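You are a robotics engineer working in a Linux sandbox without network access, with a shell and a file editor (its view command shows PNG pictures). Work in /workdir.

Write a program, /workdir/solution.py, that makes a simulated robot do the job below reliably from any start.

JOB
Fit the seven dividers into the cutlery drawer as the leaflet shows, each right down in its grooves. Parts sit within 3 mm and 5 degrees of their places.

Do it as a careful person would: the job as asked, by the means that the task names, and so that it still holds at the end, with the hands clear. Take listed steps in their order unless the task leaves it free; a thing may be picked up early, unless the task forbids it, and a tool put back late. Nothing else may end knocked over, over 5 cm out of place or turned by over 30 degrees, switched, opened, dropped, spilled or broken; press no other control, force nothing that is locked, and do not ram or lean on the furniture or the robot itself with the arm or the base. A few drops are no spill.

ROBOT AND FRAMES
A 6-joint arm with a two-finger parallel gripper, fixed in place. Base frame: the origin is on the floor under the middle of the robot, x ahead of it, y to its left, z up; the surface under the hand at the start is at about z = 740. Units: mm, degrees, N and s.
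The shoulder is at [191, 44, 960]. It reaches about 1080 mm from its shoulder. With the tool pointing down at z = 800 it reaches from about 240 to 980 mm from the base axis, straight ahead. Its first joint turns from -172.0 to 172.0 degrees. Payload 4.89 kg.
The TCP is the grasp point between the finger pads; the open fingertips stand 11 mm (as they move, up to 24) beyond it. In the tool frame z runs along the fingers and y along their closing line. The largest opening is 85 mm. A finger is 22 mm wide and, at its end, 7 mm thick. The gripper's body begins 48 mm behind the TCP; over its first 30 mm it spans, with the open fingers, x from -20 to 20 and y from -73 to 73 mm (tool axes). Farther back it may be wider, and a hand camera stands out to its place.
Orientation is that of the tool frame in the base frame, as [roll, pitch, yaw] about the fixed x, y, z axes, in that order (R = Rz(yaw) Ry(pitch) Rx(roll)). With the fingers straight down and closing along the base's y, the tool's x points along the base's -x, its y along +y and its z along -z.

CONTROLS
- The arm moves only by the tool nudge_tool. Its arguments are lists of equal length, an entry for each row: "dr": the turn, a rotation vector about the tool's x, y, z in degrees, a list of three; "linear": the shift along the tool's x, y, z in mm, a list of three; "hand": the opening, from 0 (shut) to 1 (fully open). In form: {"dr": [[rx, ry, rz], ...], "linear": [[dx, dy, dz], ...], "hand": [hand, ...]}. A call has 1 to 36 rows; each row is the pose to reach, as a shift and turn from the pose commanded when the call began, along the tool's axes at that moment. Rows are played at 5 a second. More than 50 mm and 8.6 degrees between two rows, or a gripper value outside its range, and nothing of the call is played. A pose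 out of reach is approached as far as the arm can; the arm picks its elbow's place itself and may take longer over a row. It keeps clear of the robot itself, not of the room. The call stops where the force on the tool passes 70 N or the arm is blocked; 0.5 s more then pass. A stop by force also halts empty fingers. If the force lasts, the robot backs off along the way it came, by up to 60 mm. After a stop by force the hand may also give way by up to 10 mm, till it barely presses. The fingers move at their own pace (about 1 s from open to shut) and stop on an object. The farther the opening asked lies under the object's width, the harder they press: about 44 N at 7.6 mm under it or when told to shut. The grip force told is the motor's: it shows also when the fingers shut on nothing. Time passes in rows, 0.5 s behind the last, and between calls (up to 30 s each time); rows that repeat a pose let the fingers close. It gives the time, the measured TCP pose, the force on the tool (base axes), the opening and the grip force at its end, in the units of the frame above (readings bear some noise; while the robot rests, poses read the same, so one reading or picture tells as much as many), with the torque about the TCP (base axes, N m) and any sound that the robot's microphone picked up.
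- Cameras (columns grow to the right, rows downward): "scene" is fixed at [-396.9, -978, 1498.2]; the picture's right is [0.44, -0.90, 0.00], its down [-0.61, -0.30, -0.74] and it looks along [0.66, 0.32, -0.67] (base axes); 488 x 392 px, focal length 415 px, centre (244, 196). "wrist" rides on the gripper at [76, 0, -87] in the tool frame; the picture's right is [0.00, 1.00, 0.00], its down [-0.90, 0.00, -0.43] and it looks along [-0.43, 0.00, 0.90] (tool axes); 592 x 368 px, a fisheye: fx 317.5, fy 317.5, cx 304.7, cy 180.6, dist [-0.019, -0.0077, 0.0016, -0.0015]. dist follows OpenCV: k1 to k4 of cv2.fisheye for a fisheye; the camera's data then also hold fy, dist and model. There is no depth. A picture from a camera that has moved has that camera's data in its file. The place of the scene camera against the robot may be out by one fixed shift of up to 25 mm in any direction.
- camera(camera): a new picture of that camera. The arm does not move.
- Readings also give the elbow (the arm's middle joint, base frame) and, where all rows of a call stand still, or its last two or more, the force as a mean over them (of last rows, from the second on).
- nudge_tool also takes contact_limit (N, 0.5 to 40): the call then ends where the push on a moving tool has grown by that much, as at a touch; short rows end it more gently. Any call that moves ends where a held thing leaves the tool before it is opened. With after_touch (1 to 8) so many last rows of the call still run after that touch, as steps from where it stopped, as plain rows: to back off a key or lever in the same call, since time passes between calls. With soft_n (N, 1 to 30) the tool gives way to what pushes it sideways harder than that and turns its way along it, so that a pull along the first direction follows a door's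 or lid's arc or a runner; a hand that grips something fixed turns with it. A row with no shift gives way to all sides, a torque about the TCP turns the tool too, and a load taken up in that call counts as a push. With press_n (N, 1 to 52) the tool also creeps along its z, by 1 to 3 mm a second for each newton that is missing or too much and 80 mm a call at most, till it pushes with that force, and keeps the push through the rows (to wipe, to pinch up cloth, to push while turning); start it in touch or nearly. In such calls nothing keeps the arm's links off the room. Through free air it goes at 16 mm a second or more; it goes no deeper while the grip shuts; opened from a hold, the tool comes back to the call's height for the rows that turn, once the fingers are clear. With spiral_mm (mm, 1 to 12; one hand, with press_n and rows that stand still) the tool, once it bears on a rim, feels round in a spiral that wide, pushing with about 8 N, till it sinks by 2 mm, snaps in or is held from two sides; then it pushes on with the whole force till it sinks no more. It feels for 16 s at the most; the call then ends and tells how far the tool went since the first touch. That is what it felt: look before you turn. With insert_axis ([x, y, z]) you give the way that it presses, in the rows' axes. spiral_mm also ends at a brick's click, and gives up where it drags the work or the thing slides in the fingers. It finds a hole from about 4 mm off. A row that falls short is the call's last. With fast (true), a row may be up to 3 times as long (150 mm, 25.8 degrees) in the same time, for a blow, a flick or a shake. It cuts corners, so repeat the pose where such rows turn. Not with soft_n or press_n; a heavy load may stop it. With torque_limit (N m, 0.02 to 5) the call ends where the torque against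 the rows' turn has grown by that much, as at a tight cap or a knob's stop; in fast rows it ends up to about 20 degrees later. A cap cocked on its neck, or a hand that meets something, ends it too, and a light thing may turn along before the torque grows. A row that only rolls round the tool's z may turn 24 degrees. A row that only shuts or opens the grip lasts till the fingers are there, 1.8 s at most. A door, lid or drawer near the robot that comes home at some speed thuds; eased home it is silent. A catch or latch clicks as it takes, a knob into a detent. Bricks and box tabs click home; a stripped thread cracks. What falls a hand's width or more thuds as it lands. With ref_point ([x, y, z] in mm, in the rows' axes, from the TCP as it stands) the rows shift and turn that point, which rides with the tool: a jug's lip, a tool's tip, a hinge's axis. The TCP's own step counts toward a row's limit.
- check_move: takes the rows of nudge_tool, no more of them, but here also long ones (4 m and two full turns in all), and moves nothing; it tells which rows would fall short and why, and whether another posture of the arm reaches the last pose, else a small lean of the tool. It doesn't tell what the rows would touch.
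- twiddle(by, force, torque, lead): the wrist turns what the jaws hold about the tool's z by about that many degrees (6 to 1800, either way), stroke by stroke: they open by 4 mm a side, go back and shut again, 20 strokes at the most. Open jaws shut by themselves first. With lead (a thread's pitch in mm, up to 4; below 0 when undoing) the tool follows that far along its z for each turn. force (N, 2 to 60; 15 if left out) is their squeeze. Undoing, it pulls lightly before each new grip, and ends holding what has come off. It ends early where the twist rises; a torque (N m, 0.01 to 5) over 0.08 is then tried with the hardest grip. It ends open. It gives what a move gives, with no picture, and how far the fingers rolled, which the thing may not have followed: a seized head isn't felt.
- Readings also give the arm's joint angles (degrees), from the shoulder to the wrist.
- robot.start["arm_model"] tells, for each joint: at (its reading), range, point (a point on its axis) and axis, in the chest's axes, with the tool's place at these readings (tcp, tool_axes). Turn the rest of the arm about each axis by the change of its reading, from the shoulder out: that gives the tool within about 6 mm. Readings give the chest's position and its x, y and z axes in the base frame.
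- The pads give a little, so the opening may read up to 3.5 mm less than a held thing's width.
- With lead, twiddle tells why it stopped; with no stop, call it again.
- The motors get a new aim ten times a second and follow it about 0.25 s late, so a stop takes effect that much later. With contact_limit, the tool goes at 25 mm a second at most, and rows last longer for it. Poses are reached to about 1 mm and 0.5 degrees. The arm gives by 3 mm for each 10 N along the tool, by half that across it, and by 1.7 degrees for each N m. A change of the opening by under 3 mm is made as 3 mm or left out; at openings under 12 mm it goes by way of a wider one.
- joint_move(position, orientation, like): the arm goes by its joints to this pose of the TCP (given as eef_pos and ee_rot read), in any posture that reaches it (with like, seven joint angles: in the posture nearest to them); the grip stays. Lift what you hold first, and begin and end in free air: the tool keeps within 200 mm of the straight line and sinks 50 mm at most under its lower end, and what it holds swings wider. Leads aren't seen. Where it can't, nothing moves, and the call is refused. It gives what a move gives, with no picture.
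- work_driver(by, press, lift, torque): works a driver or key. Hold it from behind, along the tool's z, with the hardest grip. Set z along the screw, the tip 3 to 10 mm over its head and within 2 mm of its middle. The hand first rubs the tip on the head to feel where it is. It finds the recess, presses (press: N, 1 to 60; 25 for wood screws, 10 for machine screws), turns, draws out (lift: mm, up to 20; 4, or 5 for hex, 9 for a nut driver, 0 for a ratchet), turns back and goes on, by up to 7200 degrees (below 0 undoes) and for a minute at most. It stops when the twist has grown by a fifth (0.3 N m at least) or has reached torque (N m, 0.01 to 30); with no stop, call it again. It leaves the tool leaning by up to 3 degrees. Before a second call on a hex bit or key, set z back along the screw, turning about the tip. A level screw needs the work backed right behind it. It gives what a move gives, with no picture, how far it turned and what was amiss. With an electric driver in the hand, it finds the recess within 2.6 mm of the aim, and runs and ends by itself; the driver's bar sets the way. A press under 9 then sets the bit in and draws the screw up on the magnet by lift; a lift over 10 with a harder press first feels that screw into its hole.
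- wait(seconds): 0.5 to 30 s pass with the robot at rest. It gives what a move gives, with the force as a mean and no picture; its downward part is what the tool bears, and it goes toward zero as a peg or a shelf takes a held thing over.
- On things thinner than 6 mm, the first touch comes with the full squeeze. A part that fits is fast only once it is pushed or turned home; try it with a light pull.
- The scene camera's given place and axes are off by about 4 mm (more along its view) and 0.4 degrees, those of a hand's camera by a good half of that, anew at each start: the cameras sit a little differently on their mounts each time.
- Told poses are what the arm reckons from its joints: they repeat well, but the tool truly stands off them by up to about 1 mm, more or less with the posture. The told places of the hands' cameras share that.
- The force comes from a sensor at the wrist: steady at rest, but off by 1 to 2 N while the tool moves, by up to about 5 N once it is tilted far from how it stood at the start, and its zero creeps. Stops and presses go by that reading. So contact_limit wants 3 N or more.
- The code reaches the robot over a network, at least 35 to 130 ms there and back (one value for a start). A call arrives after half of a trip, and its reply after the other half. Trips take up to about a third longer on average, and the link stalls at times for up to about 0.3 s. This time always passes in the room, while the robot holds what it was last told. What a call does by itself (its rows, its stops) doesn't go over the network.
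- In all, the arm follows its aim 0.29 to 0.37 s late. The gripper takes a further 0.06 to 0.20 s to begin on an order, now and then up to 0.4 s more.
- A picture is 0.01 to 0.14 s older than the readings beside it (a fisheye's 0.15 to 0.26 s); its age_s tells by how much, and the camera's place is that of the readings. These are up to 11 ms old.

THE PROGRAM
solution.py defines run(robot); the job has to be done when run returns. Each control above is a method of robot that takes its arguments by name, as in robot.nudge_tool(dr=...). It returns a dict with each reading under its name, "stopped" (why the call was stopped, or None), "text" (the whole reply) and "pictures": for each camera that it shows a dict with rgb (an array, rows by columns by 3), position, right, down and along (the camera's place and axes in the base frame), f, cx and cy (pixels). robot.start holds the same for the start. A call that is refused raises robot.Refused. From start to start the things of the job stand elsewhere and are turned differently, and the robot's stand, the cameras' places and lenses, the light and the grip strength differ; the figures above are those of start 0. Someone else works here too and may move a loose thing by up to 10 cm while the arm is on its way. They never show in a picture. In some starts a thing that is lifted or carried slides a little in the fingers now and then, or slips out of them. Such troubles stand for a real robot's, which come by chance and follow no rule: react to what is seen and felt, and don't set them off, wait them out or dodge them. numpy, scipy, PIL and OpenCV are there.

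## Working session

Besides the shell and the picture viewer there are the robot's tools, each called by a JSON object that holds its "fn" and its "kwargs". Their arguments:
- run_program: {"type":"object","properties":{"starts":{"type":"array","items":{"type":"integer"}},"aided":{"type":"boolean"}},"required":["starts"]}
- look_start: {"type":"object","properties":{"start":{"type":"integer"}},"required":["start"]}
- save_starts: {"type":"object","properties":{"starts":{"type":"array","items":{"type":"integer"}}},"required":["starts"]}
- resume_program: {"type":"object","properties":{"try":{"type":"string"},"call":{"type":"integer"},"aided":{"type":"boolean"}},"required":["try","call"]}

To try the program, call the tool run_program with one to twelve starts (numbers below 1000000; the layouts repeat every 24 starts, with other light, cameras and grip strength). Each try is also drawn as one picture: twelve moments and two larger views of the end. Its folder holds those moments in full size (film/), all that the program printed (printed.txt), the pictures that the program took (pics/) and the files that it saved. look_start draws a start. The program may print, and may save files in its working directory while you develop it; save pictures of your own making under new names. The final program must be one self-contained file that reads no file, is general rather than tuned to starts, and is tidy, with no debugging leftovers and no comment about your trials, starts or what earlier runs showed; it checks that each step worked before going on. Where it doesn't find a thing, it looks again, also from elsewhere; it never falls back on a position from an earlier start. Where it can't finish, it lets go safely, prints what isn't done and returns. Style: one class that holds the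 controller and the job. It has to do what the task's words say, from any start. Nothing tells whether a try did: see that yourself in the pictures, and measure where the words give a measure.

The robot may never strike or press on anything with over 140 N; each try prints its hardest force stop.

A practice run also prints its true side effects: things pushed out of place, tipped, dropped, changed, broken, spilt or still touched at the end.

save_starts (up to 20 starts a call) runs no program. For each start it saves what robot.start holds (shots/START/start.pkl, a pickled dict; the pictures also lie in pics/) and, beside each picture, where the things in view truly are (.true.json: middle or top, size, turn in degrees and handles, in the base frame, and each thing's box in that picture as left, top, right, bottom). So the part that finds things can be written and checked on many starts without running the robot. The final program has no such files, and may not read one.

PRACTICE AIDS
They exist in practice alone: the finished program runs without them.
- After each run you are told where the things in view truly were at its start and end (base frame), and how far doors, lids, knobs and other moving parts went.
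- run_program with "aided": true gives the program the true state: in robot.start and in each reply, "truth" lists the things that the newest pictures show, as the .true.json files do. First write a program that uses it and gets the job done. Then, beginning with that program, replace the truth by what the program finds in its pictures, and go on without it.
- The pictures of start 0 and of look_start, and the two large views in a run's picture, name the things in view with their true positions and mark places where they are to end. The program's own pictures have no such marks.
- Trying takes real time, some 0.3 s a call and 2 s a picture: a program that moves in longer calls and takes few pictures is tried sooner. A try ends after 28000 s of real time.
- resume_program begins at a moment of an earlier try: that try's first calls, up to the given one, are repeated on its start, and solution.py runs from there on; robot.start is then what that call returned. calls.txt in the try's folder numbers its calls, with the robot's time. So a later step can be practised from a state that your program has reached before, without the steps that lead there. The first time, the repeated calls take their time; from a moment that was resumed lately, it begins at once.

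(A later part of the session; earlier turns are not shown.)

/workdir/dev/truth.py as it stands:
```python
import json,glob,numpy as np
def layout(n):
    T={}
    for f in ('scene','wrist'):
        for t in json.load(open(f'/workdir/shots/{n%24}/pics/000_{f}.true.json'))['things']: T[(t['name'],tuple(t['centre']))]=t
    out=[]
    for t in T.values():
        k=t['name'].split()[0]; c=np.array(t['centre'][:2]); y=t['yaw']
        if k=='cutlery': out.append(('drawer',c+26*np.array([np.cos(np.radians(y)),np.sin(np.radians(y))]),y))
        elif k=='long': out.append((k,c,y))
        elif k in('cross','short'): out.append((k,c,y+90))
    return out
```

```bash
cd /workdir && cat src/b_motion.py src/c_vision.py
```

```text
class DrawerFitter:
    """Holds the controller and the job."""

    def __init__(self, robot):
        self.robot = robot
        self.reading = robot.start
        self.aim = self.tool()
        self.hand = OPEN
        self.told_mount = inv(self.aim) @ camera_pose(robot.start["pictures"]["wrist"])
        self.mount_error = np.eye(4)
        self.cast = None
        self.wood = None
        self.drawer = None
        self.loose = []
        self.seated = []
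        self.held = None
        self.surveys = 0

    # Moving

    def tool(self):
        return frame(*self.reading["eef_pos"], *self.reading["ee_rot"])

    def force(self):
        return np.array(self.reading.get("mean force", self.reading["ft_force"]))

    def play(self, poses, **options):
        """Runs the tool through the poses. Returns whether it came to the last one."""
        for first in range(0, len(poses), 20):
            rows = np.round([untwist(inv(self.aim) @ pose) for pose in poses[first:first + 20]], 1)
            self.reading = self.robot.nudge_tool(dr=rows[:, 3:].tolist(), linear=rows[:, :3].tolist(),
                                                 hand=[self.hand] * len(rows), **options)
            self.aim = self.aim @ twist(rows[-1])
            if self.reading["stopped"] or "out of reach" in self.reading["text"]:
                LOG("STOP", self.reading["stopped"], self.reading["text"][-420:].replace("\n", " | "))  # DEV
                self.aim = self.tool()
                return False
        return True

    def take_bearings(self):
        """At rest in free air the tool stands within half a step of its aim; any more is an error in the aim kept."""
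        off = untwist(frame(*-self.aim[:3, 3]) @ self.tool() @ inv(self.aim) @ frame(*self.aim[:3, 3]))
        half_steps = np.array([0.7, 0.7, 0.7, 0.32, 0.32, 0.32])
        LOG("  off", np.round(off, 2))  # DEV
        self.aim = twist(off - np.clip(off, -half_steps, half_steps), self.aim[:3, 3]) @ self.aim

    def move(self, *goals, step=45, rest=3, **options):
        """Goes to each goal in turn."""
        poses, start = [], self.aim
        for goal in goals:
            poses += path(start, goal, step)
            start = goal
        if len(poses) % 20 + rest > 20:
            return self.play(poses, **options) and self.play([start] * rest)
        return self.play(poses + [start] * rest, **options)

    def travel(self, goal):
        """Rises, goes across above everything low, and comes down on the goal."""
        height = max(goal[2, 3], self.aim[2, 3], CARRY_HEIGHT)
        start, end = (within_reach(at_height(pose, height)) for pose in (self.aim, goal))
        return self.move(start, *map(within_reach, path(start, end, 85, 22)), goal)

    def grip(self, opening):
        self.hand = opening
        self.play([self.aim] * 5)

    # Seeing

    def look(self):
        self.take_bearings()
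        reply = self.robot.camera(camera="wrist")
        DUMP(self, reply)  # DEV
        return self.view_from(reply["pictures"]["wrist"], self.reading["width"])

    def view_from(self, picture, width):
        told = camera_pose(picture)
        image = picture["rgb"].astype(np.float32)
        logs = np.log(cv2.GaussianBlur(image, (0, 0), 0.7) + 3)
        image *= 200 / np.percentile(image, 90)
        image = 28 * np.sqrt(image + 30)
        return SimpleNamespace(lens=picture, told=told, tool=told @ inv(self.told_mount), fingers=gripper_boxes(width),
                               image=image, votes=edge_votes(image), tint=logs[..., :2] - logs[..., 1:])

    def look_at(self, point, distance, spin, pitch):
        """A view of a point, with the camera turned by spin from the robot's side of the hand."""
        turned = frame(roll=180, yaw=heading(point - ARM_BASE) + 180 + spin) @ frame(pitch=pitch)
        ahead = apply(turned @ self.told_mount, [0, -0.2 * distance, distance])
        self.travel(within_reach(frame(*point - ahead) @ turned))
        return self.look()

    def colour(self, view, kind):
        """How much each pixel looks like that kind of thing, and whether it is clear of the fingers."""
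        red, yellow = np.moveaxis(view.tint, 2, 0)
        colour = (yellow - self.cast[1] - 0.1) / 0.1 if kind == "drawer" else (red - self.wood - 0.08) / 0.07
        clear = np.ones(red.shape, np.float32)
        for box in view.fingers:
            outline = project(view.lens, apply(inv(self.told_mount @ self.mount_error), list(product(*box))))
            cv2.fillConvexPoly(clear, cv2.convexHull(outline.astype(np.int32)), 0)
        return np.clip(colour, 0, 1).astype(np.float32), clear

    def plan(self, views, kind, middle, cell, heights):
        """A map from above of where, within reach, the views agree on a kind's colour at all these heights."""
        steps = np.arange(-660.0, 661, cell)
        ground = np.dstack(np.broadcast_arrays(middle[0] + steps, middle[1] + steps[:, None], TABLE))
        total = weights = 0
        for view in views:
            camera = view.told @ self.mount_error
            colour, clear = self.colour(view, kind)
            pixels = [project(view.lens, apply(inv(camera), ground + [0, 0, z])) for z in heights]
            sight = camera[:3, 3] - ground
            steep = (sight[..., 2] / norm(sight, axis=2)) ** (6 if kind == "drawer" else 2)
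            weight = steep * np.min([sample(clear, p) for p in pixels], 0)
            total = total + weight * np.mean([sample(colour, p) for p in pixels], 0)
            weights = weights + weight
        near = abs(norm((ground - ARM_BASE)[..., :2], axis=2) - 710) < 420
        return SimpleNamespace(fill=(near * total / (weights + 1e-3)).astype(np.float32), ground=ground, cell=cell)

    def edges(self, view, shape, pose, others):
        """A shape's visible edge points, with their pixels, their normals there and how far each moves with it."""
        camera = view.told @ self.mount_error
        relative = inv(camera) @ pose
        points = apply(relative, shape.points)
        pixels = project(view.lens, points)
        run = project(view.lens, points + 0.1 * shape.runs @ relative[:3, :3].T) - pixels
        rows, columns = view.image.shape[:2]
        seen = (pixels > 4).all(1) & (pixels < [columns - 5, rows - 5]).all(1)
        seen &= norm(run, axis=1) * norm(points, axis=1) > 0.025 * view.lens["f"]
        for boxes, where in [(shape.boxes, pose), (view.fingers, view.tool)] + [(s.boxes, p) for s, p in others]:
            seen[seen] = ~hidden(apply(inv(where) @ pose, shape.skin[seen]), apply(inv(where), camera[:3, 3]), boxes)
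        points, pixels, run = points[seen], pixels[seen], run[seen]
        normals = run[:, ::-1] * [-1, 1] / norm(run, axis=1)[:, None]
        slope = np.stack([((project(view.lens, points + 0.01 * axis) - pixels) * normals).sum(1) / 0.01
                          for axis in np.eye(3)], 1)
        own = slope @ relative[:3, :3]
        return SimpleNamespace(view=view, relative=relative, points=shape.points[seen], pixels=pixels, normals=normals,
                               own=own, mount=-np.c_[slope, np.radians(np.cross(points, slope))],
                               flank=abs(own[:, 1]) > abs(own[:, 0]))

    def search(self, views, shape, pose, others, pivot=(0, 0, 0), flanks=0.5, doubt=0.0, **steps):
        """The pose that most edges vote for, on a grid of steps along the named axes of this one.

        Flanks have the given part of the say, and ends and grooves the rest. Each axis that moves costs doubt.
        """
        grid = np.array(list(product(*(np.atleast_1d(steps.get(axis, 0)) for axis in AXES))), float)
        turns = Rotation.from_rotvec(grid[:, 3:], degrees=True).as_matrix()
        shifts = grid[:, :3] + pivot - turns @ pivot
        sightings = [self.edges(view, shape, pose, others) for view in views]
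        totals = np.bincount(np.concatenate([seen.flank for seen in sightings]), minlength=2)
        scores = -doubt * np.tanh(abs(grid) / 2).sum(1)
        for seen in sightings:
            weights = (np.array([1 - flanks, flanks]) / (totals + 1))[seen.flank.astype(int)]
            every = np.maximum(1, totals // 250)[seen.flank.astype(int)]
            use = (np.arange(len(weights)) % every == 0) & (weights > 0)
            band = np.round(np.arctan2(*seen.normals[use].T[::-1]) * 8 / np.pi) % 8 * len(seen.view.image)
            for part in np.array_split(np.arange(len(grid)), len(grid) // 1000 + 1) if use.any() else ():
                points = seen.points[use] @ turns[part].transpose(0, 2, 1) + shifts[part, None]
                pixels = project(seen.view.lens, apply(seen.relative, points).astype(np.float32))
                pixels[..., 1] = np.clip(pixels[..., 1], 0, len(seen.view.image) - 1) + band
                scores[part] += sample(seen.view.votes, pixels) @ (weights * every)[use]
        return pose @ twist(grid[np.argmax(scores)], pivot)

    def fit(self, views, shape, pose, others, spread, pivot=(0, 0, 0), mount=FIXED, reaches=(3, 2, 1.5, 1.5)):
        """Draws a shape's edges onto the pictures'. Returns the pose and the shares found of flanks and of ends."""
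        spread = np.r_[spread, mount]
        moved = np.zeros(12)
        for reach in reaches:
            rows = [np.column_stack([*nearest_edges(seen.view.image, seen.pixels, seen.normals, reach), seen.flank,
                                     seen.own, np.radians(np.cross(seen.points - pivot, seen.own)), seen.mount])
                    for seen in (self.edges(view, shape, pose, others) for view in views) if len(seen.points)]
            if not rows:
                return pose, np.zeros(2)
            rows = np.vstack(rows)
            offset, strength, flank, moves = rows[:, 0], rows[:, 1], rows[:, 2] > 0, rows[:, 3:]
            if shape.thickness < 20 and len(views) == 1:
                moves[np.ix_(flank, [0, 2, 4])] = 0
            step = np.zeros(12)
            for _ in range(5):
                miss = offset - moves @ step
                weight = np.clip((strength - 4) / 30, 0, 1) / (1 + (3 * miss / reach) ** 2) ** 2
                step = np.linalg.solve(moves.T @ (moves * weight[:, None]) + np.diag(spread ** -2.0),
                                       moves.T @ (weight * offset) - moved / spread ** 2)
            moved += step
            pose = pose @ twist(step[:6], pivot)
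            self.mount_error = self.mount_error @ twist(step[6:])
        found = (abs(miss) < 0.9) & (strength > 8)
        return pose, np.array([found[group].sum() / (group.sum() + 1) for group in (flank, ~flank)])

    def measure(self, views, kind, pose, others, shift, swing, ways=(0,)):
        """Fits a thing that stands within shift and swing of a pose, trying each of the ways round."""
        shape, fits = SHAPES[kind], []
        for way in ways:
            start = frame(*pose[:3, 3], yaw=heading(pose[:, 0]) + way)
            along, across, turn = span(1.4 * shift, 25), span(shift, 21), span(swing, 13)
            if kind == "drawer" or len(views) > 1:
                start = self.search(views, shape, start, others, x=along, y=across, yaw=turn)
            else:
                start = self.search(views, shape, start, others, flanks=1, y=span(shift, 41), yaw=turn)
                start = self.search(views, shape, start, others, flanks=0, x=span(2 * shift, 81))
            found, shares = self.fit(views, shape, start, others, STANDING)
            fits.append((found, shares.mean()))
        LOG("  measure", kind, np.round([f[1] for f in fits], 2))  # DEV
        return max(fits, key=lambda fit: fit[1])

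    def candidates(self, views, plan, kind, count, taken):
        """Up to count things of a kind that stand on a plan, apart from those already taken."""
        shape, fill, found = SHAPES[kind], plan.fill.copy(), []
        for other, pose in taken:
            fill[(abs(apply(inv(pose), plan.ground)[..., :2]) < [other.length / 2 + 20, other.thickness / 2 + 20]).all(2)] = 0
        for column, row, turn, score in best_bars(fill, plan.cell, shape.length, shape.thickness, 16, count):
            if score > 0.25 + 17 / shape.length:
                guess = frame(*plan.ground[row, column] + [0, 0, 0 if kind == "drawer" else RACK], yaw=turn)
                pose, share = self.measure(views, kind, guess, taken, 10, 1 + 600 / shape.length, WAYS[kind])
                LOG("  candidate", kind, round(score, 2), np.round(pose[:2, 3]), round(heading(pose[:, 0])))  # DEV
                if share > 0.4:
                    found.append(pose)
        return found
```

```bash
cd /workdir && cat src/d_job.py
```

```text
    # Finding things

    def others(self, with_held=None):
        """What may hide other things: the seated dividers, and the held one in the given view."""
        things = [(SHAPES[kind], self.drawer @ place) for kind, place in self.seated]
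        return things + ([(SHAPES[self.held.kind], with_held.tool @ self.held.pose)] if with_held else [])

    def survey(self):
        """Looks over the bench, each time from other places, for the drawer and the loose dividers."""
        scene = self.robot.start["pictures"]["scene"]
        middle = np.array(scene["position"])
        middle += np.array(scene["along"]) * (TABLE - middle[2]) / scene["along"][2]
        widen, shift = 1 + 0.15 * (self.surveys % 5), (0, 50, -50)[self.surveys % 3]
        self.surveys += 1
        self.hand = OPEN
        views = []
        for radius, turn in ((500, 40), (500, 15), (500, -10), (600, -30), (790, -33), (790, -15), (700, 30)):
            bearing = heading(middle - ARM_BASE) + turn * widen
            self.travel(within_reach(unpolar(radius + shift, bearing, SURVEY_HEIGHT, 180, 0, bearing + 180)))
            views.append(self.look())
        if self.wood is None:
            self.cast = np.median([view.tint[::8, ::8] for view in views], axis=(0, 1, 2))
        self.loose = []
        drawers = self.candidates(views, self.plan(views, "drawer", middle, 5, (RIM,)), "drawer", 1, [])
        if not drawers:
            return False
        close = [self.look_at(apply(drawers[0], [0, 0, RIM]), *view) for view in
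                 ((300, 140, 15), (250, 70, 0), (240, 0, 20), (330, 0, 0), (250, -70, 20), (300, -140, 0))]
        if not self.calibrate(close, drawers[0]):
            return False
        plan = self.plan(views + close, "divider", middle, 3, (24, 36, 48))
        for kind in ("long", "cross", "short"):
            missing = [step[0] for step in LEAFLET].count(kind) - [part[0] for part in self.seated].count(kind)
            taken = [(SHAPES["drawer"], self.drawer)] + [(SHAPES[k], pose) for k, pose in self.loose]
            self.loose += [(kind, pose) for pose in self.candidates(views, plan, kind, missing, taken)]
        return True

    def calibrate(self, views, guess):
        """Finds, from views all round the drawer, its pose, its colour and how the camera sits on the hand."""
        shape, fits = SHAPES["drawer"], []
        for way in WAYS["drawer"]:
            self.mount_error = np.eye(4)
            pose = frame(*guess[:2, 3], TABLE, yaw=heading(guess[:, 0]) + way)
            others = [(SHAPES[kind], pose @ place) for kind, place in self.seated]
            pose = self.search(views, shape, pose, others, x=span(15, 21), y=span(15, 21), yaw=span(2, 9))
            pose, _ = self.fit(views, shape, pose, others, ON_TABLE, mount=MOUNT, reaches=(7, 5, 3, 2, 1.5, 1.5))
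            shares = [self.fit([view], shape, pose, others, FIXED, reaches=(1.5,))[1].mean() for view in views]
            fits.append((shares, pose, self.mount_error))
        shares, pose, mount_error = max(fits, key=lambda fit: sum(fit[0]))
        LOG("calibrated", np.round(untwist(mount_error), 2), np.round(pose[:3, 3], 1), np.round(shares, 2))  # DEV
        self.mount_error = np.eye(4)
        if np.mean(shares) < 0.65:
            return False
        self.drawer, self.mount_error = pose, mount_error
        if self.wood is None:
            floor = apply(pose, list(product(span(100, 9), span(40, 9), [FLOOR])))[None]
            self.wood = np.median([sample(view.tint, project(view.lens, apply(inv(view.told), floor)))[..., 0]
                                   for view in views[2:4]])
        return True

    def check_drawer(self, view):
        """Measures the drawer anew. Returns whether it is still where it was."""
        pose, share = self.measure([view], "drawer", self.drawer, self.others(view), 6, 1.5)
        change = untwist(inv(self.drawer) @ pose)
        LOG("  drawer moved", np.round(change, 2))  # DEV
        if share < 0.6 or norm(change[:2]) > 4 or abs(change[5]) > 1:
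            return False
        self.drawer = pose
        return True

    def check_held(self, spread, view, **steps):
        """Measures how the divider lies in the fingers, which may be off by these steps. Returns if it was seen."""
        shape, pivot = SHAPES[self.held.kind], apply(inv(self.held.pose), [0, 0, 17])
        pose = self.search([view], shape, view.tool @ self.held.pose, [], pivot, doubt=0.03, **steps)
        pose, (flanks, ends) = self.fit([view], shape, pose, [], spread, pivot, reaches=(1.5, 1.5))
        LOG("  held", *np.round([flanks, ends], 2), np.round(untwist(inv(frame(*pivot)) @ inv(view.tool @ self.held.pose) @ pose @ frame(*pivot)), 2), self.reading["width"])  # DEV
        if flanks < 0.35 or ends < 0.25:
            return False
        self.held.pose = inv(view.tool) @ pose
        return True

    def follow_held(self, view, touched=False):
        """A divider may slide down and droop in the fingers; one that has touched something may have swung."""
        swing = 12 if touched else SHAPES[self.held.kind].length / 60
        return self.holds() and self.check_held(IN_HAND, view, x=span(1.5, 7) if touched else span(0.6, 3),
                                                y=span(0.8, 5), z=np.arange(-26, 13, 0.5),
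                                                pitch=span(swing, 2 * int(2 * swing) + 3))

    def trim_mount(self):
        """The pads centre the divider between them, so any offset that the camera sees comes of its own lean."""
        offset, far = apply(self.held.pose, [0, 0, HEIGHT])[1], 250
        lean = twist(np.array([0, 0, 0, -np.degrees(offset / far), 0, 0]), (0, 0, far))
        self.mount_error = inv(self.told_mount) @ lean @ self.told_mount @ self.mount_error
        self.held.pose = frame(y=-offset) @ self.held.pose

    def inspect(self, views, kind, place):
        """How far the top of the divider at a place stands off where it belongs, if one is seen there."""
        self.drawer, _ = self.fit(views, SHAPES["drawer"], self.drawer, self.others(), STANDING)
        shape, pose, others = SHAPES[kind], self.drawer @ place, self.others() + [(SHAPES["drawer"], self.drawer)]
        found = self.search(views, shape, pose, others, flanks=0.7, doubt=0.03, y=span(1, 5), z=np.arange(-1, 42, 0.5))
        found, shares = self.fit(views, shape, found, others, IN_DRAWER)
        tops = np.array([[-shape.length / 2, 0, HEIGHT], [shape.length / 2, 0, HEIGHT]])
        off = apply(inv(pose) @ found, tops) - tops
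        LOG("  check", np.round(shares, 2), np.round(off.ravel(), 1))  # DEV
        return abs(off).max() if shares[0] > 0.65 else None

    # Handling a divider

    def places(self, kind, place):
        """The poses in which a divider sits at its place; those that are alike at both ends have two."""
        return [self.drawer @ place @ frame(yaw=way) for way in ((0,) if kind == "long" else (0, 180))]

    def choose_grip(self, kind, pose, place):
        """The tool's pose in the divider's frame: upright and near the middle as far as the arm's reach allows."""
        best = None
        for (rank, along), way, lean in product(enumerate(GRIP_POINTS[kind]), (0, 180), (0, -8, -15, -22, -29)):
            grip = frame(along, 0, GRIP_HEIGHT, roll=180, yaw=way) @ frame(pitch=lean)
            if kind == "cross" and (along > 0) != (way == 0):
                continue
            ends = [[raised(part @ grip, rise) for rise in (0, 75)] for part in [pose] + self.places(kind, place)]
            fine = [all(map(reachable, end)) for end in ends]
            cost = rank // 2 - lean / 3 + abs(posture(ends[0][0])[2]) / 200
            if fine[0] and any(fine[1:]) and (best is None or cost < best[0]):
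                best = cost, grip

    def holds(self):
        return self.held is not None and -3.5 < self.reading["width"] - SHAPES[self.held.kind].thickness < 2

    def approach(self, kind, pose, place):
        """Goes above a standing divider and measures it from there. Returns its pose and the grip, if it is there."""
        self.hand = AJAR
        others = [(SHAPES[other], where) for other, where in self.loose]
        for _ in range(3):
            grip = self.choose_grip(kind, pose, place)
            if grip is None or not self.travel(raised(pose @ grip, 75)):
                break
            seen, share = self.measure([self.look()], kind, pose, others, 8, 1 + 300 / SHAPES[kind].length, WAYS[kind])
            LOG("  pick", kind, np.round(untwist(inv(pose) @ seen), 1), "grip", np.round(grip[0, 3]), np.round(polar(pose @ grip)))  # DEV
            if share < 0.45:
                break
            if seen[:, 0] @ pose[:, 0] > 0:
                return seen, grip
            pose = seen
        return None, None

    def take(self, kind, pose, grip):
        """Takes a divider by its faces and lifts it. Returns whether it is in the hand and still held deeply."""
        if not (self.move(raised(pose @ grip, 45), rest=0) and self.move(pose @ grip, step=8, contact_limit=12)):
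            return False
        self.grip(SHUT)
        # The pads square the divider up between them; along them it stays where it stood.
        x, _, z, _, pitch, _ = untwist(inv(pose @ grip) @ self.tool())
        self.held = SimpleNamespace(kind=kind, pose=inv(grip @ frame(x, 0, z, pitch=pitch)), home=pose)
        if not self.holds():
            return False
        self.check_held(GRIPPED, self.look(), x=span(4, 33), y=span(3, 25))
        start = self.aim
        lifted = self.move(raised(start, 20), step=7, rest=0) and self.move(raised(start, 75), step=25)
        if not (lifted and self.follow_held(self.look())):
            return False
        self.trim_mount()
        return inv(self.held.pose)[2, 3] < GRIP_HEIGHT + 8

    def tool_for(self, place):
        """The tool's pose that seats the held divider."""
        poses = [pose @ inv(self.held.pose) for pose in self.places(self.held.kind, place)]
        return min(poses, key=lambda pose: (not reachable(at_height(pose, CARRY_HEIGHT)),
                                            abs(posture(pose)[2] - posture(self.aim)[2])))

    def carry(self, goal):
        """Brings the held divider above a pose of the tool. It is turned on the robot's side, away from the leaflet."""
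        start, goal = (polar(within_reach(at_height(pose, CARRY_HEIGHT))) for pose in (self.aim, goal))
        sweep = SHAPES[self.held.kind].length / 2 + abs(inv(self.held.pose)[0, 3])
        radius = max(430, polar(self.drawer)[0] + 120 - sweep)
        drawn_in = np.r_[min(start[0], radius), 0.6 * start[1] + 0.4 * goal[1], start[2:]]
        turned = np.r_[min(goal[0], radius), goal[1:]]
        return self.move(*[within_reach(unpolar(*stop)) for stop in (start, drawn_in, turned, goal)], step=35)

    def line_up(self, place, touched):
        """Comes down to just above the grooves, measuring divider and drawer in the same pictures."""
        view = self.look()
        if not (self.follow_held(view, touched) and self.check_drawer(view)):
            return False
        seat = self.tool_for(place)
        if not self.move(at_height(seat, self.aim[2, 3]), raised(seat, RIM - FLOOR + 8), step=20):
            return False
        view = self.look()
        return self.follow_held(view) and self.check_drawer(view)

    def lower(self, place):
        """Lets the divider down its grooves, giving way sideways and circling where it catches."""
        seat, tare, shift, stuck = self.tool_for(place), self.force(), np.zeros(3), 0
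        for rise in (51, 49, 47, 45, 43, 41, 38, 32, 26, 23, 20, 14):
            for radius in (0, 1.0, 1.8, 2.6):
                pose = frame(*shift) @ raised(seat, rise)
                circle = [frame(radius * np.cos(a), radius * np.sin(a)) @ pose for a in np.arange(9) * np.pi / 4]
                if not (self.play(circle + [pose] * 4) if radius else self.move(pose, step=3, rest=4)):
                    return False
                push = self.force() - tare
                LOG("    ", rise, radius, "F", np.round(self.drawer[:3, :3].T @ push, 1), "T", np.round(self.drawer[:3, :3].T @ self.reading["ft_torque"], 2), "at", np.round((inv(self.drawer) @ self.tool() @ self.held.pose)[:3, 3] - place[:3, 3], 1))  # DEV
                if norm(push[:2]) > 0.9:
                    shift[:2] += np.clip(0.3 * push[:2], -0.8, 0.8)
                if push[2] < (1.2 if rise > 35 else 2.5):
                    break
            else:
                stuck += 1
                if stuck > 2 or push[2] > 8:
                    return False
        for rise in (8, 4, 2, 0, -1.5, -3, -4.5, -6, -8, -10):
            if not self.move(frame(*shift) @ raised(seat, rise), step=3):
                return False
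            if (self.force() - tare)[2] > 6:
                break
        LOG("  seated", round(self.tool()[2, 3] - seat[2, 3], 1), np.round(self.force() - tare, 1), np.round(shift, 1))  # DEV
        return True

    def insert(self, place):
        """Seats the held divider, lifting it clear to begin anew where it catches."""
        if not self.carry(self.tool_for(place)):
            return False
        above = self.aim
        for attempt in range(3):
            if self.line_up(place, attempt > 0) and self.lower(place):
                return True
            LOG("INSERT FAILED")  # DEV
            if not self.holds():
                break
            self.move(at_height(self.aim, above[2, 3]), above, step=8)
        return False

    def put_back(self):
        """Stands the divider in the hand, if there is one, where it came from, and lets go."""
        if self.holds():
            LOG("PUT BACK")  # DEV
            home = self.held.home @ inv(self.held.pose)
            if norm((home - self.aim)[:2, 3]) > 30:
                self.carry(home)
            if self.move(at_height(home, self.aim[2, 3]), raised(home, 45), step=20):
                self.move(raised(home, -8), step=4, contact_limit=5)
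        self.let_go()

    def let_go(self):
        self.grip(AJAR)
        self.held = None
        self.move(raised(self.aim, 35), step=12, rest=0)

    def settle(self, kind, place):
        """Looks from both sides whether a divider is right down at its place, and presses on it if it stands high."""
        grip = self.choose_grip(kind, self.drawer @ place, place)
        for _ in range(0 if grip is None else 3):
            self.hand, views = AJAR, []
            for side in (-70, 70):
                self.travel(within_reach(raised(self.drawer @ place @ grip, 100) @ frame(y=side)))
                views.append(self.look())
            off = self.inspect(views, kind, place)
            if off is None or off < 2.7:
                return off is not None
            LOG("PRESS")  # DEV
            self.hand = SHUT
            if self.move(raised(self.drawer @ place @ grip, 75)):
                self.move(raised(self.drawer @ place @ grip, 20), step=4, contact_limit=15)
        return False

    def fetch(self, kind, place):
        """Takes the nearest divider of that kind in hand, and takes it anew if it slips as it is lifted."""
        pose = min((pose for k, pose in self.loose if k == kind), key=lambda pose: polar(pose)[0], default=None)
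        self.loose = [part for part in self.loose if part[1] is not pose]
        for _ in range(0 if pose is None else 3):
            pose, grip = self.approach(kind, pose, place)
            if pose is None:
                break
            if self.take(kind, pose, grip):
                return True
            LOG("TAKE FAILED", self.held is not None, self.holds())  # DEV
            self.put_back()
        return False

    def fit_divider(self, kind, place):
        """Fetches a divider and seats it. Wherever a step fails, it looks round and begins anew."""
        for _ in range(6):
            if self.fetch(kind, place) and self.insert(place):
                self.let_go()
                if self.settle(kind, place):
                    return True
            else:
                self.put_back()
            LOG("AGAIN")  # DEV
            if self.survey() and self.settle(kind, place):
                return True
        return False

    def run(self):
        if not any(self.survey() for _ in range(4)):
            print("Not done: the drawer was not found.")
            return
        for kind, x, y, turn in LEAFLET:
            LOG("=====", kind, x, y, self.reading["clock"])  # DEV
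            place = frame(x, y, FLOOR, yaw=turn)
            if not self.fit_divider(kind, place):
                print("Not done:", kind)
                break
            self.seated.append((kind, place))
        self.hand = OPEN
        self.look_at(apply(self.drawer, [0, 0, RIM]), 300, 0, 15)


def run(robot):
    DrawerFitter(robot).run()


def LOG(*words):  # DEV
    with open("log.txt", "a") as file:  # DEV
        print(*words, file=file)  # DEV


def DUMP(self, reply):  # DEV
    import pickle, copy  # DEV
    self.count = getattr(self, "count", 0) + 1  # DEV
    LOG("  pic", self.count)  # DEV
    state = {k: copy.deepcopy(v) for k, v in vars(self).items() if k not in ("robot", "reading")}  # DEV
    state["reading"] = {k: v for k, v in self.reading.items() if k != "pictures"}  # DEV
    state["truth"] = reply.get("truth")  # DEV
    with open("states.pkl", "ab") as file:  # DEV
        pickle.dump(state, file)  # DEV
```

```bash
cd /workdir && ls runs | tail -30 && cat dev/st.py dev/t12.py dev/off.py dev/t24.py && grep -n "AGAIN\|=====\|FAILED\|candidate\|PUT BACK" runs/021_start129/log.txt | head -60
```

```text
018_start38
018_start39
018_start40
019_start24
019_start31
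019_start33
020_start113
020_start114
020_start115
020_start116
020_start117
020_start118
020_start119
020_start120
020_start121
020_start122
020_start123
020_start124
021_start120
021_start125
021_start126
021_start127
021_start128
021_start129
021_start130
021_start131
021_start132
021_start133
021_start134
021_start135
from off import *
import pickle
def states(run):
    f=open('/workdir/runs/%s/states.pkl'%run,'rb'); out=[]
    while True:
        try: out.append(pickle.load(f))
        except EOFError: break
    files=sorted(glob.glob('/workdir/runs/%s/pics/*_wrist.png'%run))[1:]
    return out,files
def restore(run,n,cache={}):
    """the fitter as it stood when picture n (from 1) was taken, and that view"""
    if run not in cache: cache[run]=states(run)
    S,F=cache[run]
    v=DrawerFitter.__new__(DrawerFitter); v.__dict__.update(pickle.loads(pickle.dumps(S[n-1])))
    return v,v.view_from(pic(F[n-1]),v.reading['width'])
def items(v,view):
    it=[(SHAPES['drawer'],v.drawer)]+v.others(view if v.held else None)
    return it
from st import *
run=sys.argv[1]
ims=[restore(run,k)[1].lens['rgb'][:,:,::-1] for k in map(int,sys.argv[2:])]
ims=[cv2.resize(i,None,fx=.7,fy=.7,interpolation=cv2.INTER_AREA) for i in ims]
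cv2.imwrite('/tmp/a.png',np.vstack([np.hstack(ims[i:i+3]) for i in range(0,len(ims),3)]))
import sys,glob,json,time; sys.path.insert(0,'/workdir/dev')
import numpy as np, cv2
from truth import layout
sys.path.insert(0,'/workdir'); import solution; from solution import *
solution.LOG=lambda *a:None
def pic(f):
    c=json.load(open(f[:-4]+'.json')); c['rgb']=cv2.imread(f)[:,:,::-1].copy(); return c
def mk():
    solution.DUMP=lambda *a:None
    v=DrawerFitter.__new__(DrawerFitter); v.mount_error=np.eye(4); v.seated=[]; v.held=None; v.cast=np.zeros(2)
    m=np.eye(4); a=np.array([-0.4286,0,0.9035]); r=np.array([0,1.,0]); m[:3,:3]=np.c_[r,np.cross(a,r),a]; m[:3,3]=[76,0,-86.6]; v.told_mount=m
    return v
def draw(v,view,items,box=None,sc=2):
    im=cv2.resize(view.lens["rgb"][:,:,::-1].copy(),None,fx=sc,fy=sc,interpolation=cv2.INTER_CUBIC)
    cam=view.told@v.mount_error
    for i,(shape,pose) in enumerate(items):
        seen=np.ones(len(shape.points),bool)
        for b,w in [(view.fingers,view.tool)]+[(s.boxes,p) for s,p in items]:
            seen[seen]=~hidden(apply(inv(w)@pose,shape.skin[seen]),apply(inv(w),cam[:3,3]),b)
        for u in project(view.lens,apply(inv(cam)@pose,shape.points[seen])):
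            cv2.circle(im,tuple(int(round(x)) for x in (u+.5)*sc-.5),1,[(0,0,255),(0,255,0),(255,255,0),(255,0,255)][i%4],-1)
    if box: im=im[box[1]*sc:box[3]*sc,box[0]*sc:box[2]*sc]
    return im
np.set_printoptions(suppress=True,precision=2,linewidth=170)
from off import *
def sinj5(pose):
    wrist=pose[:3,3]-242*pose[:3,2]-ARM_BASE
    first=heading(wrist)-np.degrees(np.arcsin(min(1,133.6/norm(wrist[:2]))))
    side=frame(yaw=first)[:3,1]; l=np.cross(pose[:3,2],side); return -l[2]
for n in range(24):
    T=layout(n); d=[t for t in T if t[0]=='drawer'][0]; D=frame(*d[1],TABLE,yaw=d[2]); o='%2d'%n
    near=np.sign(apply(inv(D),ARM_BASE)[1])
    for end in (near,-near):
        for dx in (1,-1):
            r=[]
            for up in (1,-1):
                P=np.eye(4); z=np.array([dx,0,0.]); y=np.array([0,0,up*1.]); P[:3,:3]=np.c_[np.cross(y,z),y,z]; P[:3,3]=[-211-dx*10,end*143,118]
                P=D@P; st,room,last=posture(P); r.append(last)
            o+=' | %s%+d s%.2f st%3.0f rm%3.0f j7 %4.0f %4.0f'%('N' if end==near else 'F',dx,sinj5(P),st,room,*r) if sinj5(P)>.1 else ''
    print(o)
16:  candidate drawer 0.69 [ 266. -689.] -126
31:  candidate long 0.69 [  28. -900.] -51
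33:  candidate long 0.63 [  65. -870.] -50
35:  candidate cross 0.7 [-105. -917.] 129
37:  candidate short 0.83 [ 500. -388.] 131
39:  candidate short 0.77 [ 459. -423.] 131
41:  candidate short 0.77 [ 530. -507.] 131
43:  candidate short 0.76 [ 571. -472.] 130
44:===== long 0 36.67 53.4
83:===== long 0 -36.67 127.4
123:===== cross 70.0 0 193.8
135:AGAIN
151:  candidate drawer 0.61 [ 268. -690.] -125
166:  candidate cross 0.51 [  19. -787.] 134
168:  candidate short 0.86 [ 500. -388.] 130
170:  candidate short 0.82 [ 571. -472.] 130
172:  candidate short 0.8 [ 530. -508.] 130
174:  candidate short 0.79 [ 459. -424.] 131
184:TAKE FAILED True False
189:AGAIN
205:  candidate drawer 0.59 [ 268. -691.] -125
220:  candidate cross 0.43 [  17. -789.] 120
222:  candidate short 0.85 [ 500. -389.] 130
224:  candidate short 0.8 [ 459. -424.] 130
226:  candidate short 0.77 [ 530. -508.] 130
228:  candidate short 0.77 [ 572. -473.] 130
234:AGAIN
250:  candidate drawer 0.59 [ 267. -691.] -125
265:  candidate cross 0.46 [  15. -791.] 119
267:  candidate short 0.86 [ 501. -389.] 130
269:  candidate short 0.82 [ 572. -472.] 131
271:  candidate short 0.75 [ 459. -424.] 130
273:  candidate short 0.75 [ 531. -507.] 130
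283:TAKE FAILED True False
288:AGAIN
304:  candidate drawer 0.65 [ 268. -690.] -125
319:  candidate cross 0.46 [  14. -790.] 118
321:  candidate short 0.83 [ 500. -388.] 131
323:  candidate short 0.8 [ 572. -473.] 130
325:  candidate short 0.73 [ 459. -424.] 131
327:  candidate short 0.71 [ 530. -507.] 131
337:AGAIN
353:  candidate drawer 0.61 [ 268. -691.] -125
368:  candidate cross 0.44 [  14. -789.] 118
370:  candidate short 0.83 [ 500. -389.] 130
372:  candidate short 0.79 [ 459. -424.] 131
374:  candidate short 0.74 [ 530. -508.] 131
376:  candidate short 0.73 [ 571. -473.] 130
382:AGAIN
398:  candidate drawer 0.63 [ 267. -691.] -125
413:  candidate cross 0.47 [  15. -790.] 119
415:  candidate short 0.79 [ 530. -507.] 131
417:  candidate short 0.79 [ 459. -424.] 131
419:  candidate short 0.77 [ 572. -472.] 131
421:  candidate short 0.74 [ 500. -388.] 131
```

```bash
cd /workdir && sed -n 123,190p runs/021_start129/log.txt; grep -h "measure \(long\|cross\|short\)" runs/02[01]_*/log.txt | awk '{k=$2; $1="";$2=""; gsub(/[\[\]]/,""); m=0; for(i=1;i<=NF;i++) if($i>m) m=$i; printf "%s %.2f\n",k,int(m*20)/20}' | sort | uniq -c
```

```text
===== cross 70.0 0 193.8
  off [ 0.27 -0.52 -0.01 -0.25 -0.09 -0.07]
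  pic 28
  measure cross [0.88]
  pick cross [ 0.3 -0.5 -0.  -0.   0.   0.1] grip 70.0 [ 888. -104.  789.  180.   -0.  129.]
  off [-0.01 -0.53  0.19 -0.25 -0.1   0.23]
  pic 29
  held 0.67 0.89 [-0.61 -0.32  0.01  0.   -0.01 -0.  ] 6.0
  off [ 0.05 -0.21  0.19 -0.25 -0.1   0.23]
  pic 30
  held 0.86 0.89 [-0.03 -0.4   0.03  0.    0.    0.27] 6.0
STOP stopped in row 10: the held thing left the tool; the commanded pose is now the measured one  | ft_torque: [-0.07, -0.15, 0.0] | width: 0.0 | grasp_force: 28.7 | joint angles: [-105.8, 29.4, 0.0, 85.5, 115.4, 89.8, -55.5] | elbow: [10.0, -201.9, 1330.0] | joints allow a turn about the tool's z of: [230.0, -120.0] | chest position: [-0.1, -0.1, 960.1] | chest axes: [[1.0, -0.0001, 0.0], [0.0001, 1.0, 0.0], [0.0, 0.0, 1.0]] | heard: thud | stopped in row 10: the held thing left the tool; the commanded pose is now the measured one
AGAIN
  off [-0.04 -0.29  0.58  0.02 -0.1  -0.2 ]
  pic 31
  off [ 0.56 -0.45  0.77  0.15  0.14  0.  ]
  pic 32
  off [-0.31 -0.53  0.4   0.29 -0.14 -0.2 ]
  pic 33
  off [ 0.23 -0.39  0.19 -0.05 -0.05 -0.1 ]
  pic 34
  off [ 0.19  0.7  -0.22 -0.01 -0.18  0.  ]
  pic 35
  off [ 0.43  0.06  0.14  0.08 -0.07 -0.1 ]
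  pic 36
  off [ 0.1  -0.44  0.42  0.13 -0.09  0.  ]
  pic 37
  measure drawer [0.61 0.87]
  candidate drawer 0.61 [ 268. -690.] -125
  off [ 0.05 -0.36  0.1  -0.03 -0.29 -0.12]
  pic 38
  off [ 0.29 -0.37 -0.09  0.05  0.01 -0.07]
  pic 39
  off [0.18 0.15 0.16 0.08 0.06 0.18]
  pic 40
  off [ 0.2  -0.36  0.19  0.02 -0.06 -0.22]
  pic 41
  off [ 0.41 -0.34  0.43 -0.18 -0.01  0.06]
  pic 42
  off [-0.04 -0.26  0.34  0.01 -0.04 -0.03]
  pic 43
calibrated [ 0.58  0.31 -1.99 -0.2  -0.01 -0.38] [ 267.8 -690.9  740. ] [0.92 0.96 0.91 0.92 0.94 0.94]
  measure cross [0.42]
  candidate cross 0.51 [  19. -787.] 134
  measure short [0.82]
  candidate short 0.86 [ 500. -388.] 130
  measure short [0.81]
  candidate short 0.82 [ 571. -472.] 130
  measure short [0.78]
  candidate short 0.8 [ 530. -508.] 130
  measure short [0.79]
  candidate short 0.79 [ 459. -424.] 131
  off [ 0.28  0.43  0.2   0.07 -0.17 -0.23]
  pic 44
  off [ 0.14  0.38  0.4   0.07 -0.17 -0.23]
  pic 45
  check [0.23 0.  ] [-0.1 -0.1 -1.6 -0.1  0.1 -0.9]
  off [ 0.29 -0.42 -0.34  0.11  0.17  0.17]
  pic 46
  measure cross [0.49]
  pick cross [ 5.9  7.8 -0.   0.  -0.   0.2] grip 70.0 [742. -97. 789. 180.   0. 134.]
TAKE FAILED True False
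  off [ 0.14 -0.02 -0.33  0.11  0.17 -0.03]
  pic 47
  measure cross [0.3]
  pick cross [ 4.1  0.9 -0.   0.  -0.   1. ] grip 70.0 [745. -98. 789. 180.  -0. 134.]
AGAIN
  off [ 0.28 -0.37  0.52 -0.03  0.03 -0.03]
      1 cross 0.20
      1 cross 0.30
      4 cross 0.35
      3 cross 0.40
      1 cross 0.45
      1 cross 0.50
      1 cross 0.55
      1 cross 0.60
      2 cross 0.65
      3 cross 0.70
      6 cross 0.75
      7 cross 0.80
     18 cross 0.85
     12 cross 0.90
      2 long 0.65
      9 long 0.70
     13 long 0.75
     34 long 0.80
     26 long 0.85
     12 long 0.90
      1 long 0.95
      1 short 0.50
      6 short 0.60
     10 short 0.65
     17 short 0.70
     31 short 0.75
     53 short 0.80
     53 short 0.85
     47 short 0.90
      4 short 0.95
```

```bash
cd /workdir && ls start0/pics runs/021_start131 runs/021_start131/film; grep -n "AGAIN\|=====\|FAILED\|PUT BACK" runs/021_start131/log.txt | head -20; cat dev/truth.py
```

```text
runs/021_start131:
calls.txt
film
film.png
log.txt
pics
printed.txt
solution.py
states.pkl

runs/021_start131/film:
00_0s.png
01_36s.png
02_82s.png
03_116s.png
04_161s.png
05_229s.png
06_317s.png
07_439s.png
08_607s.png
09_718s.png
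10_842s.png
11_950s.png

start0/pics:
000_scene.json
000_scene.png
000_wrist.json
000_wrist.png
44:===== long 0 36.67 52.0
84:===== long 0 -36.67 131.4
125:===== cross 70.0 0 204.9
164:===== short -130 73.6 272.6
173:TAKE FAILED True False
213:===== short -10 73.6 353.6
254:===== short -70 0 425.0
294:===== short -130 -73.6 489.9
306:AGAIN
341:AGAIN
376:AGAIN
411:AGAIN
446:AGAIN
481:AGAIN
import json,glob,numpy as np
def layout(n):
    T={}
    for f in ('scene','wrist'):
        for t in json.load(open(f'/workdir/shots/{n%24}/pics/000_{f}.true.json'))['things']: T[(t['name'],tuple(t['centre']))]=t
    out=[]
    for t in T.values():
        k=t['name'].split()[0]; c=np.array(t['centre'][:2]); y=t['yaw']
        if k=='cutlery': out.append(('drawer',c+26*np.array([np.cos(np.radians(y)),np.sin(np.radians(y))]),y))
        elif k=='long': out.append((k,c,y))
        elif k in('cross','short'): out.append((k,c,y+90))
    return out
```

View /workdir/runs/021_start131/film/11_950s.png

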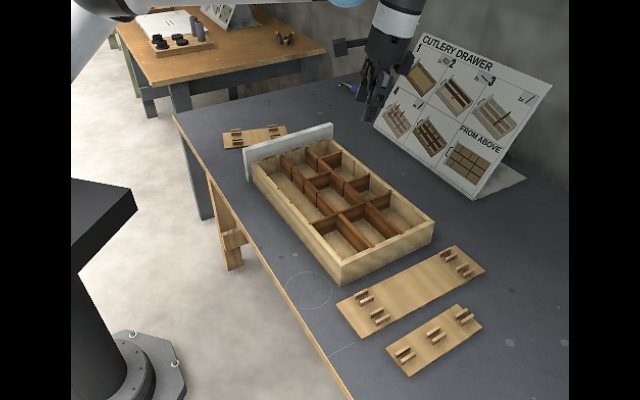

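```bash
cd /workdir && sed -n 294,312p runs/021_start131/log.txt | cut -c1-200; cd dev && python3 t12.py 021_start129 32 33 34 35 36 38 39 40 41 42 43 46
```

```text
===== short -130 -73.6 489.9
  off [-0.03  0.23  0.17 -0.13  0.11  0.1 ]
  pic 58
  measure short [0.85]
  pick short [-0.2  0.3 -0.   0.  -0.  -1.3] grip 0.0 [664. -37. 789. 180.   0. 119.]
  off [ 0.3   0.03  0.07 -0.22  0.06 -0.1 ]
  pic 59
  held 0.72 0.92 [ 0.03  0.33 -0.13 -0.   -0.06  0.05] 6.0
  off [-0.13 -0.29 -0.23  0.14  0.03 -0.1 ]
  pic 60
  held 0.78 0.69 [ 0.05 -0.11 -0.05  0.   -0.28 -0.02] 6.0
STOP stopped in row 6: the held thing left the tool; the commanded pose is now the measured one 0.7] | ft_torque: [0.02, 0.04, -0.01] | width: 0.0 | grasp_force: 31.5 | joint angles: [-58.7, 27.6, 0.0
AGAIN
  off [ 0.03  0.18 -0.37 -0.11 -0.1  -0.2 ]
  pic 61
  off [-0.3  -0.26 -0.22 -0.12  0.11  0.1 ]
  pic 62
  off [-0.3   0.04 -0.21  0.09  0.08  0.1 ]
  pic 63
```

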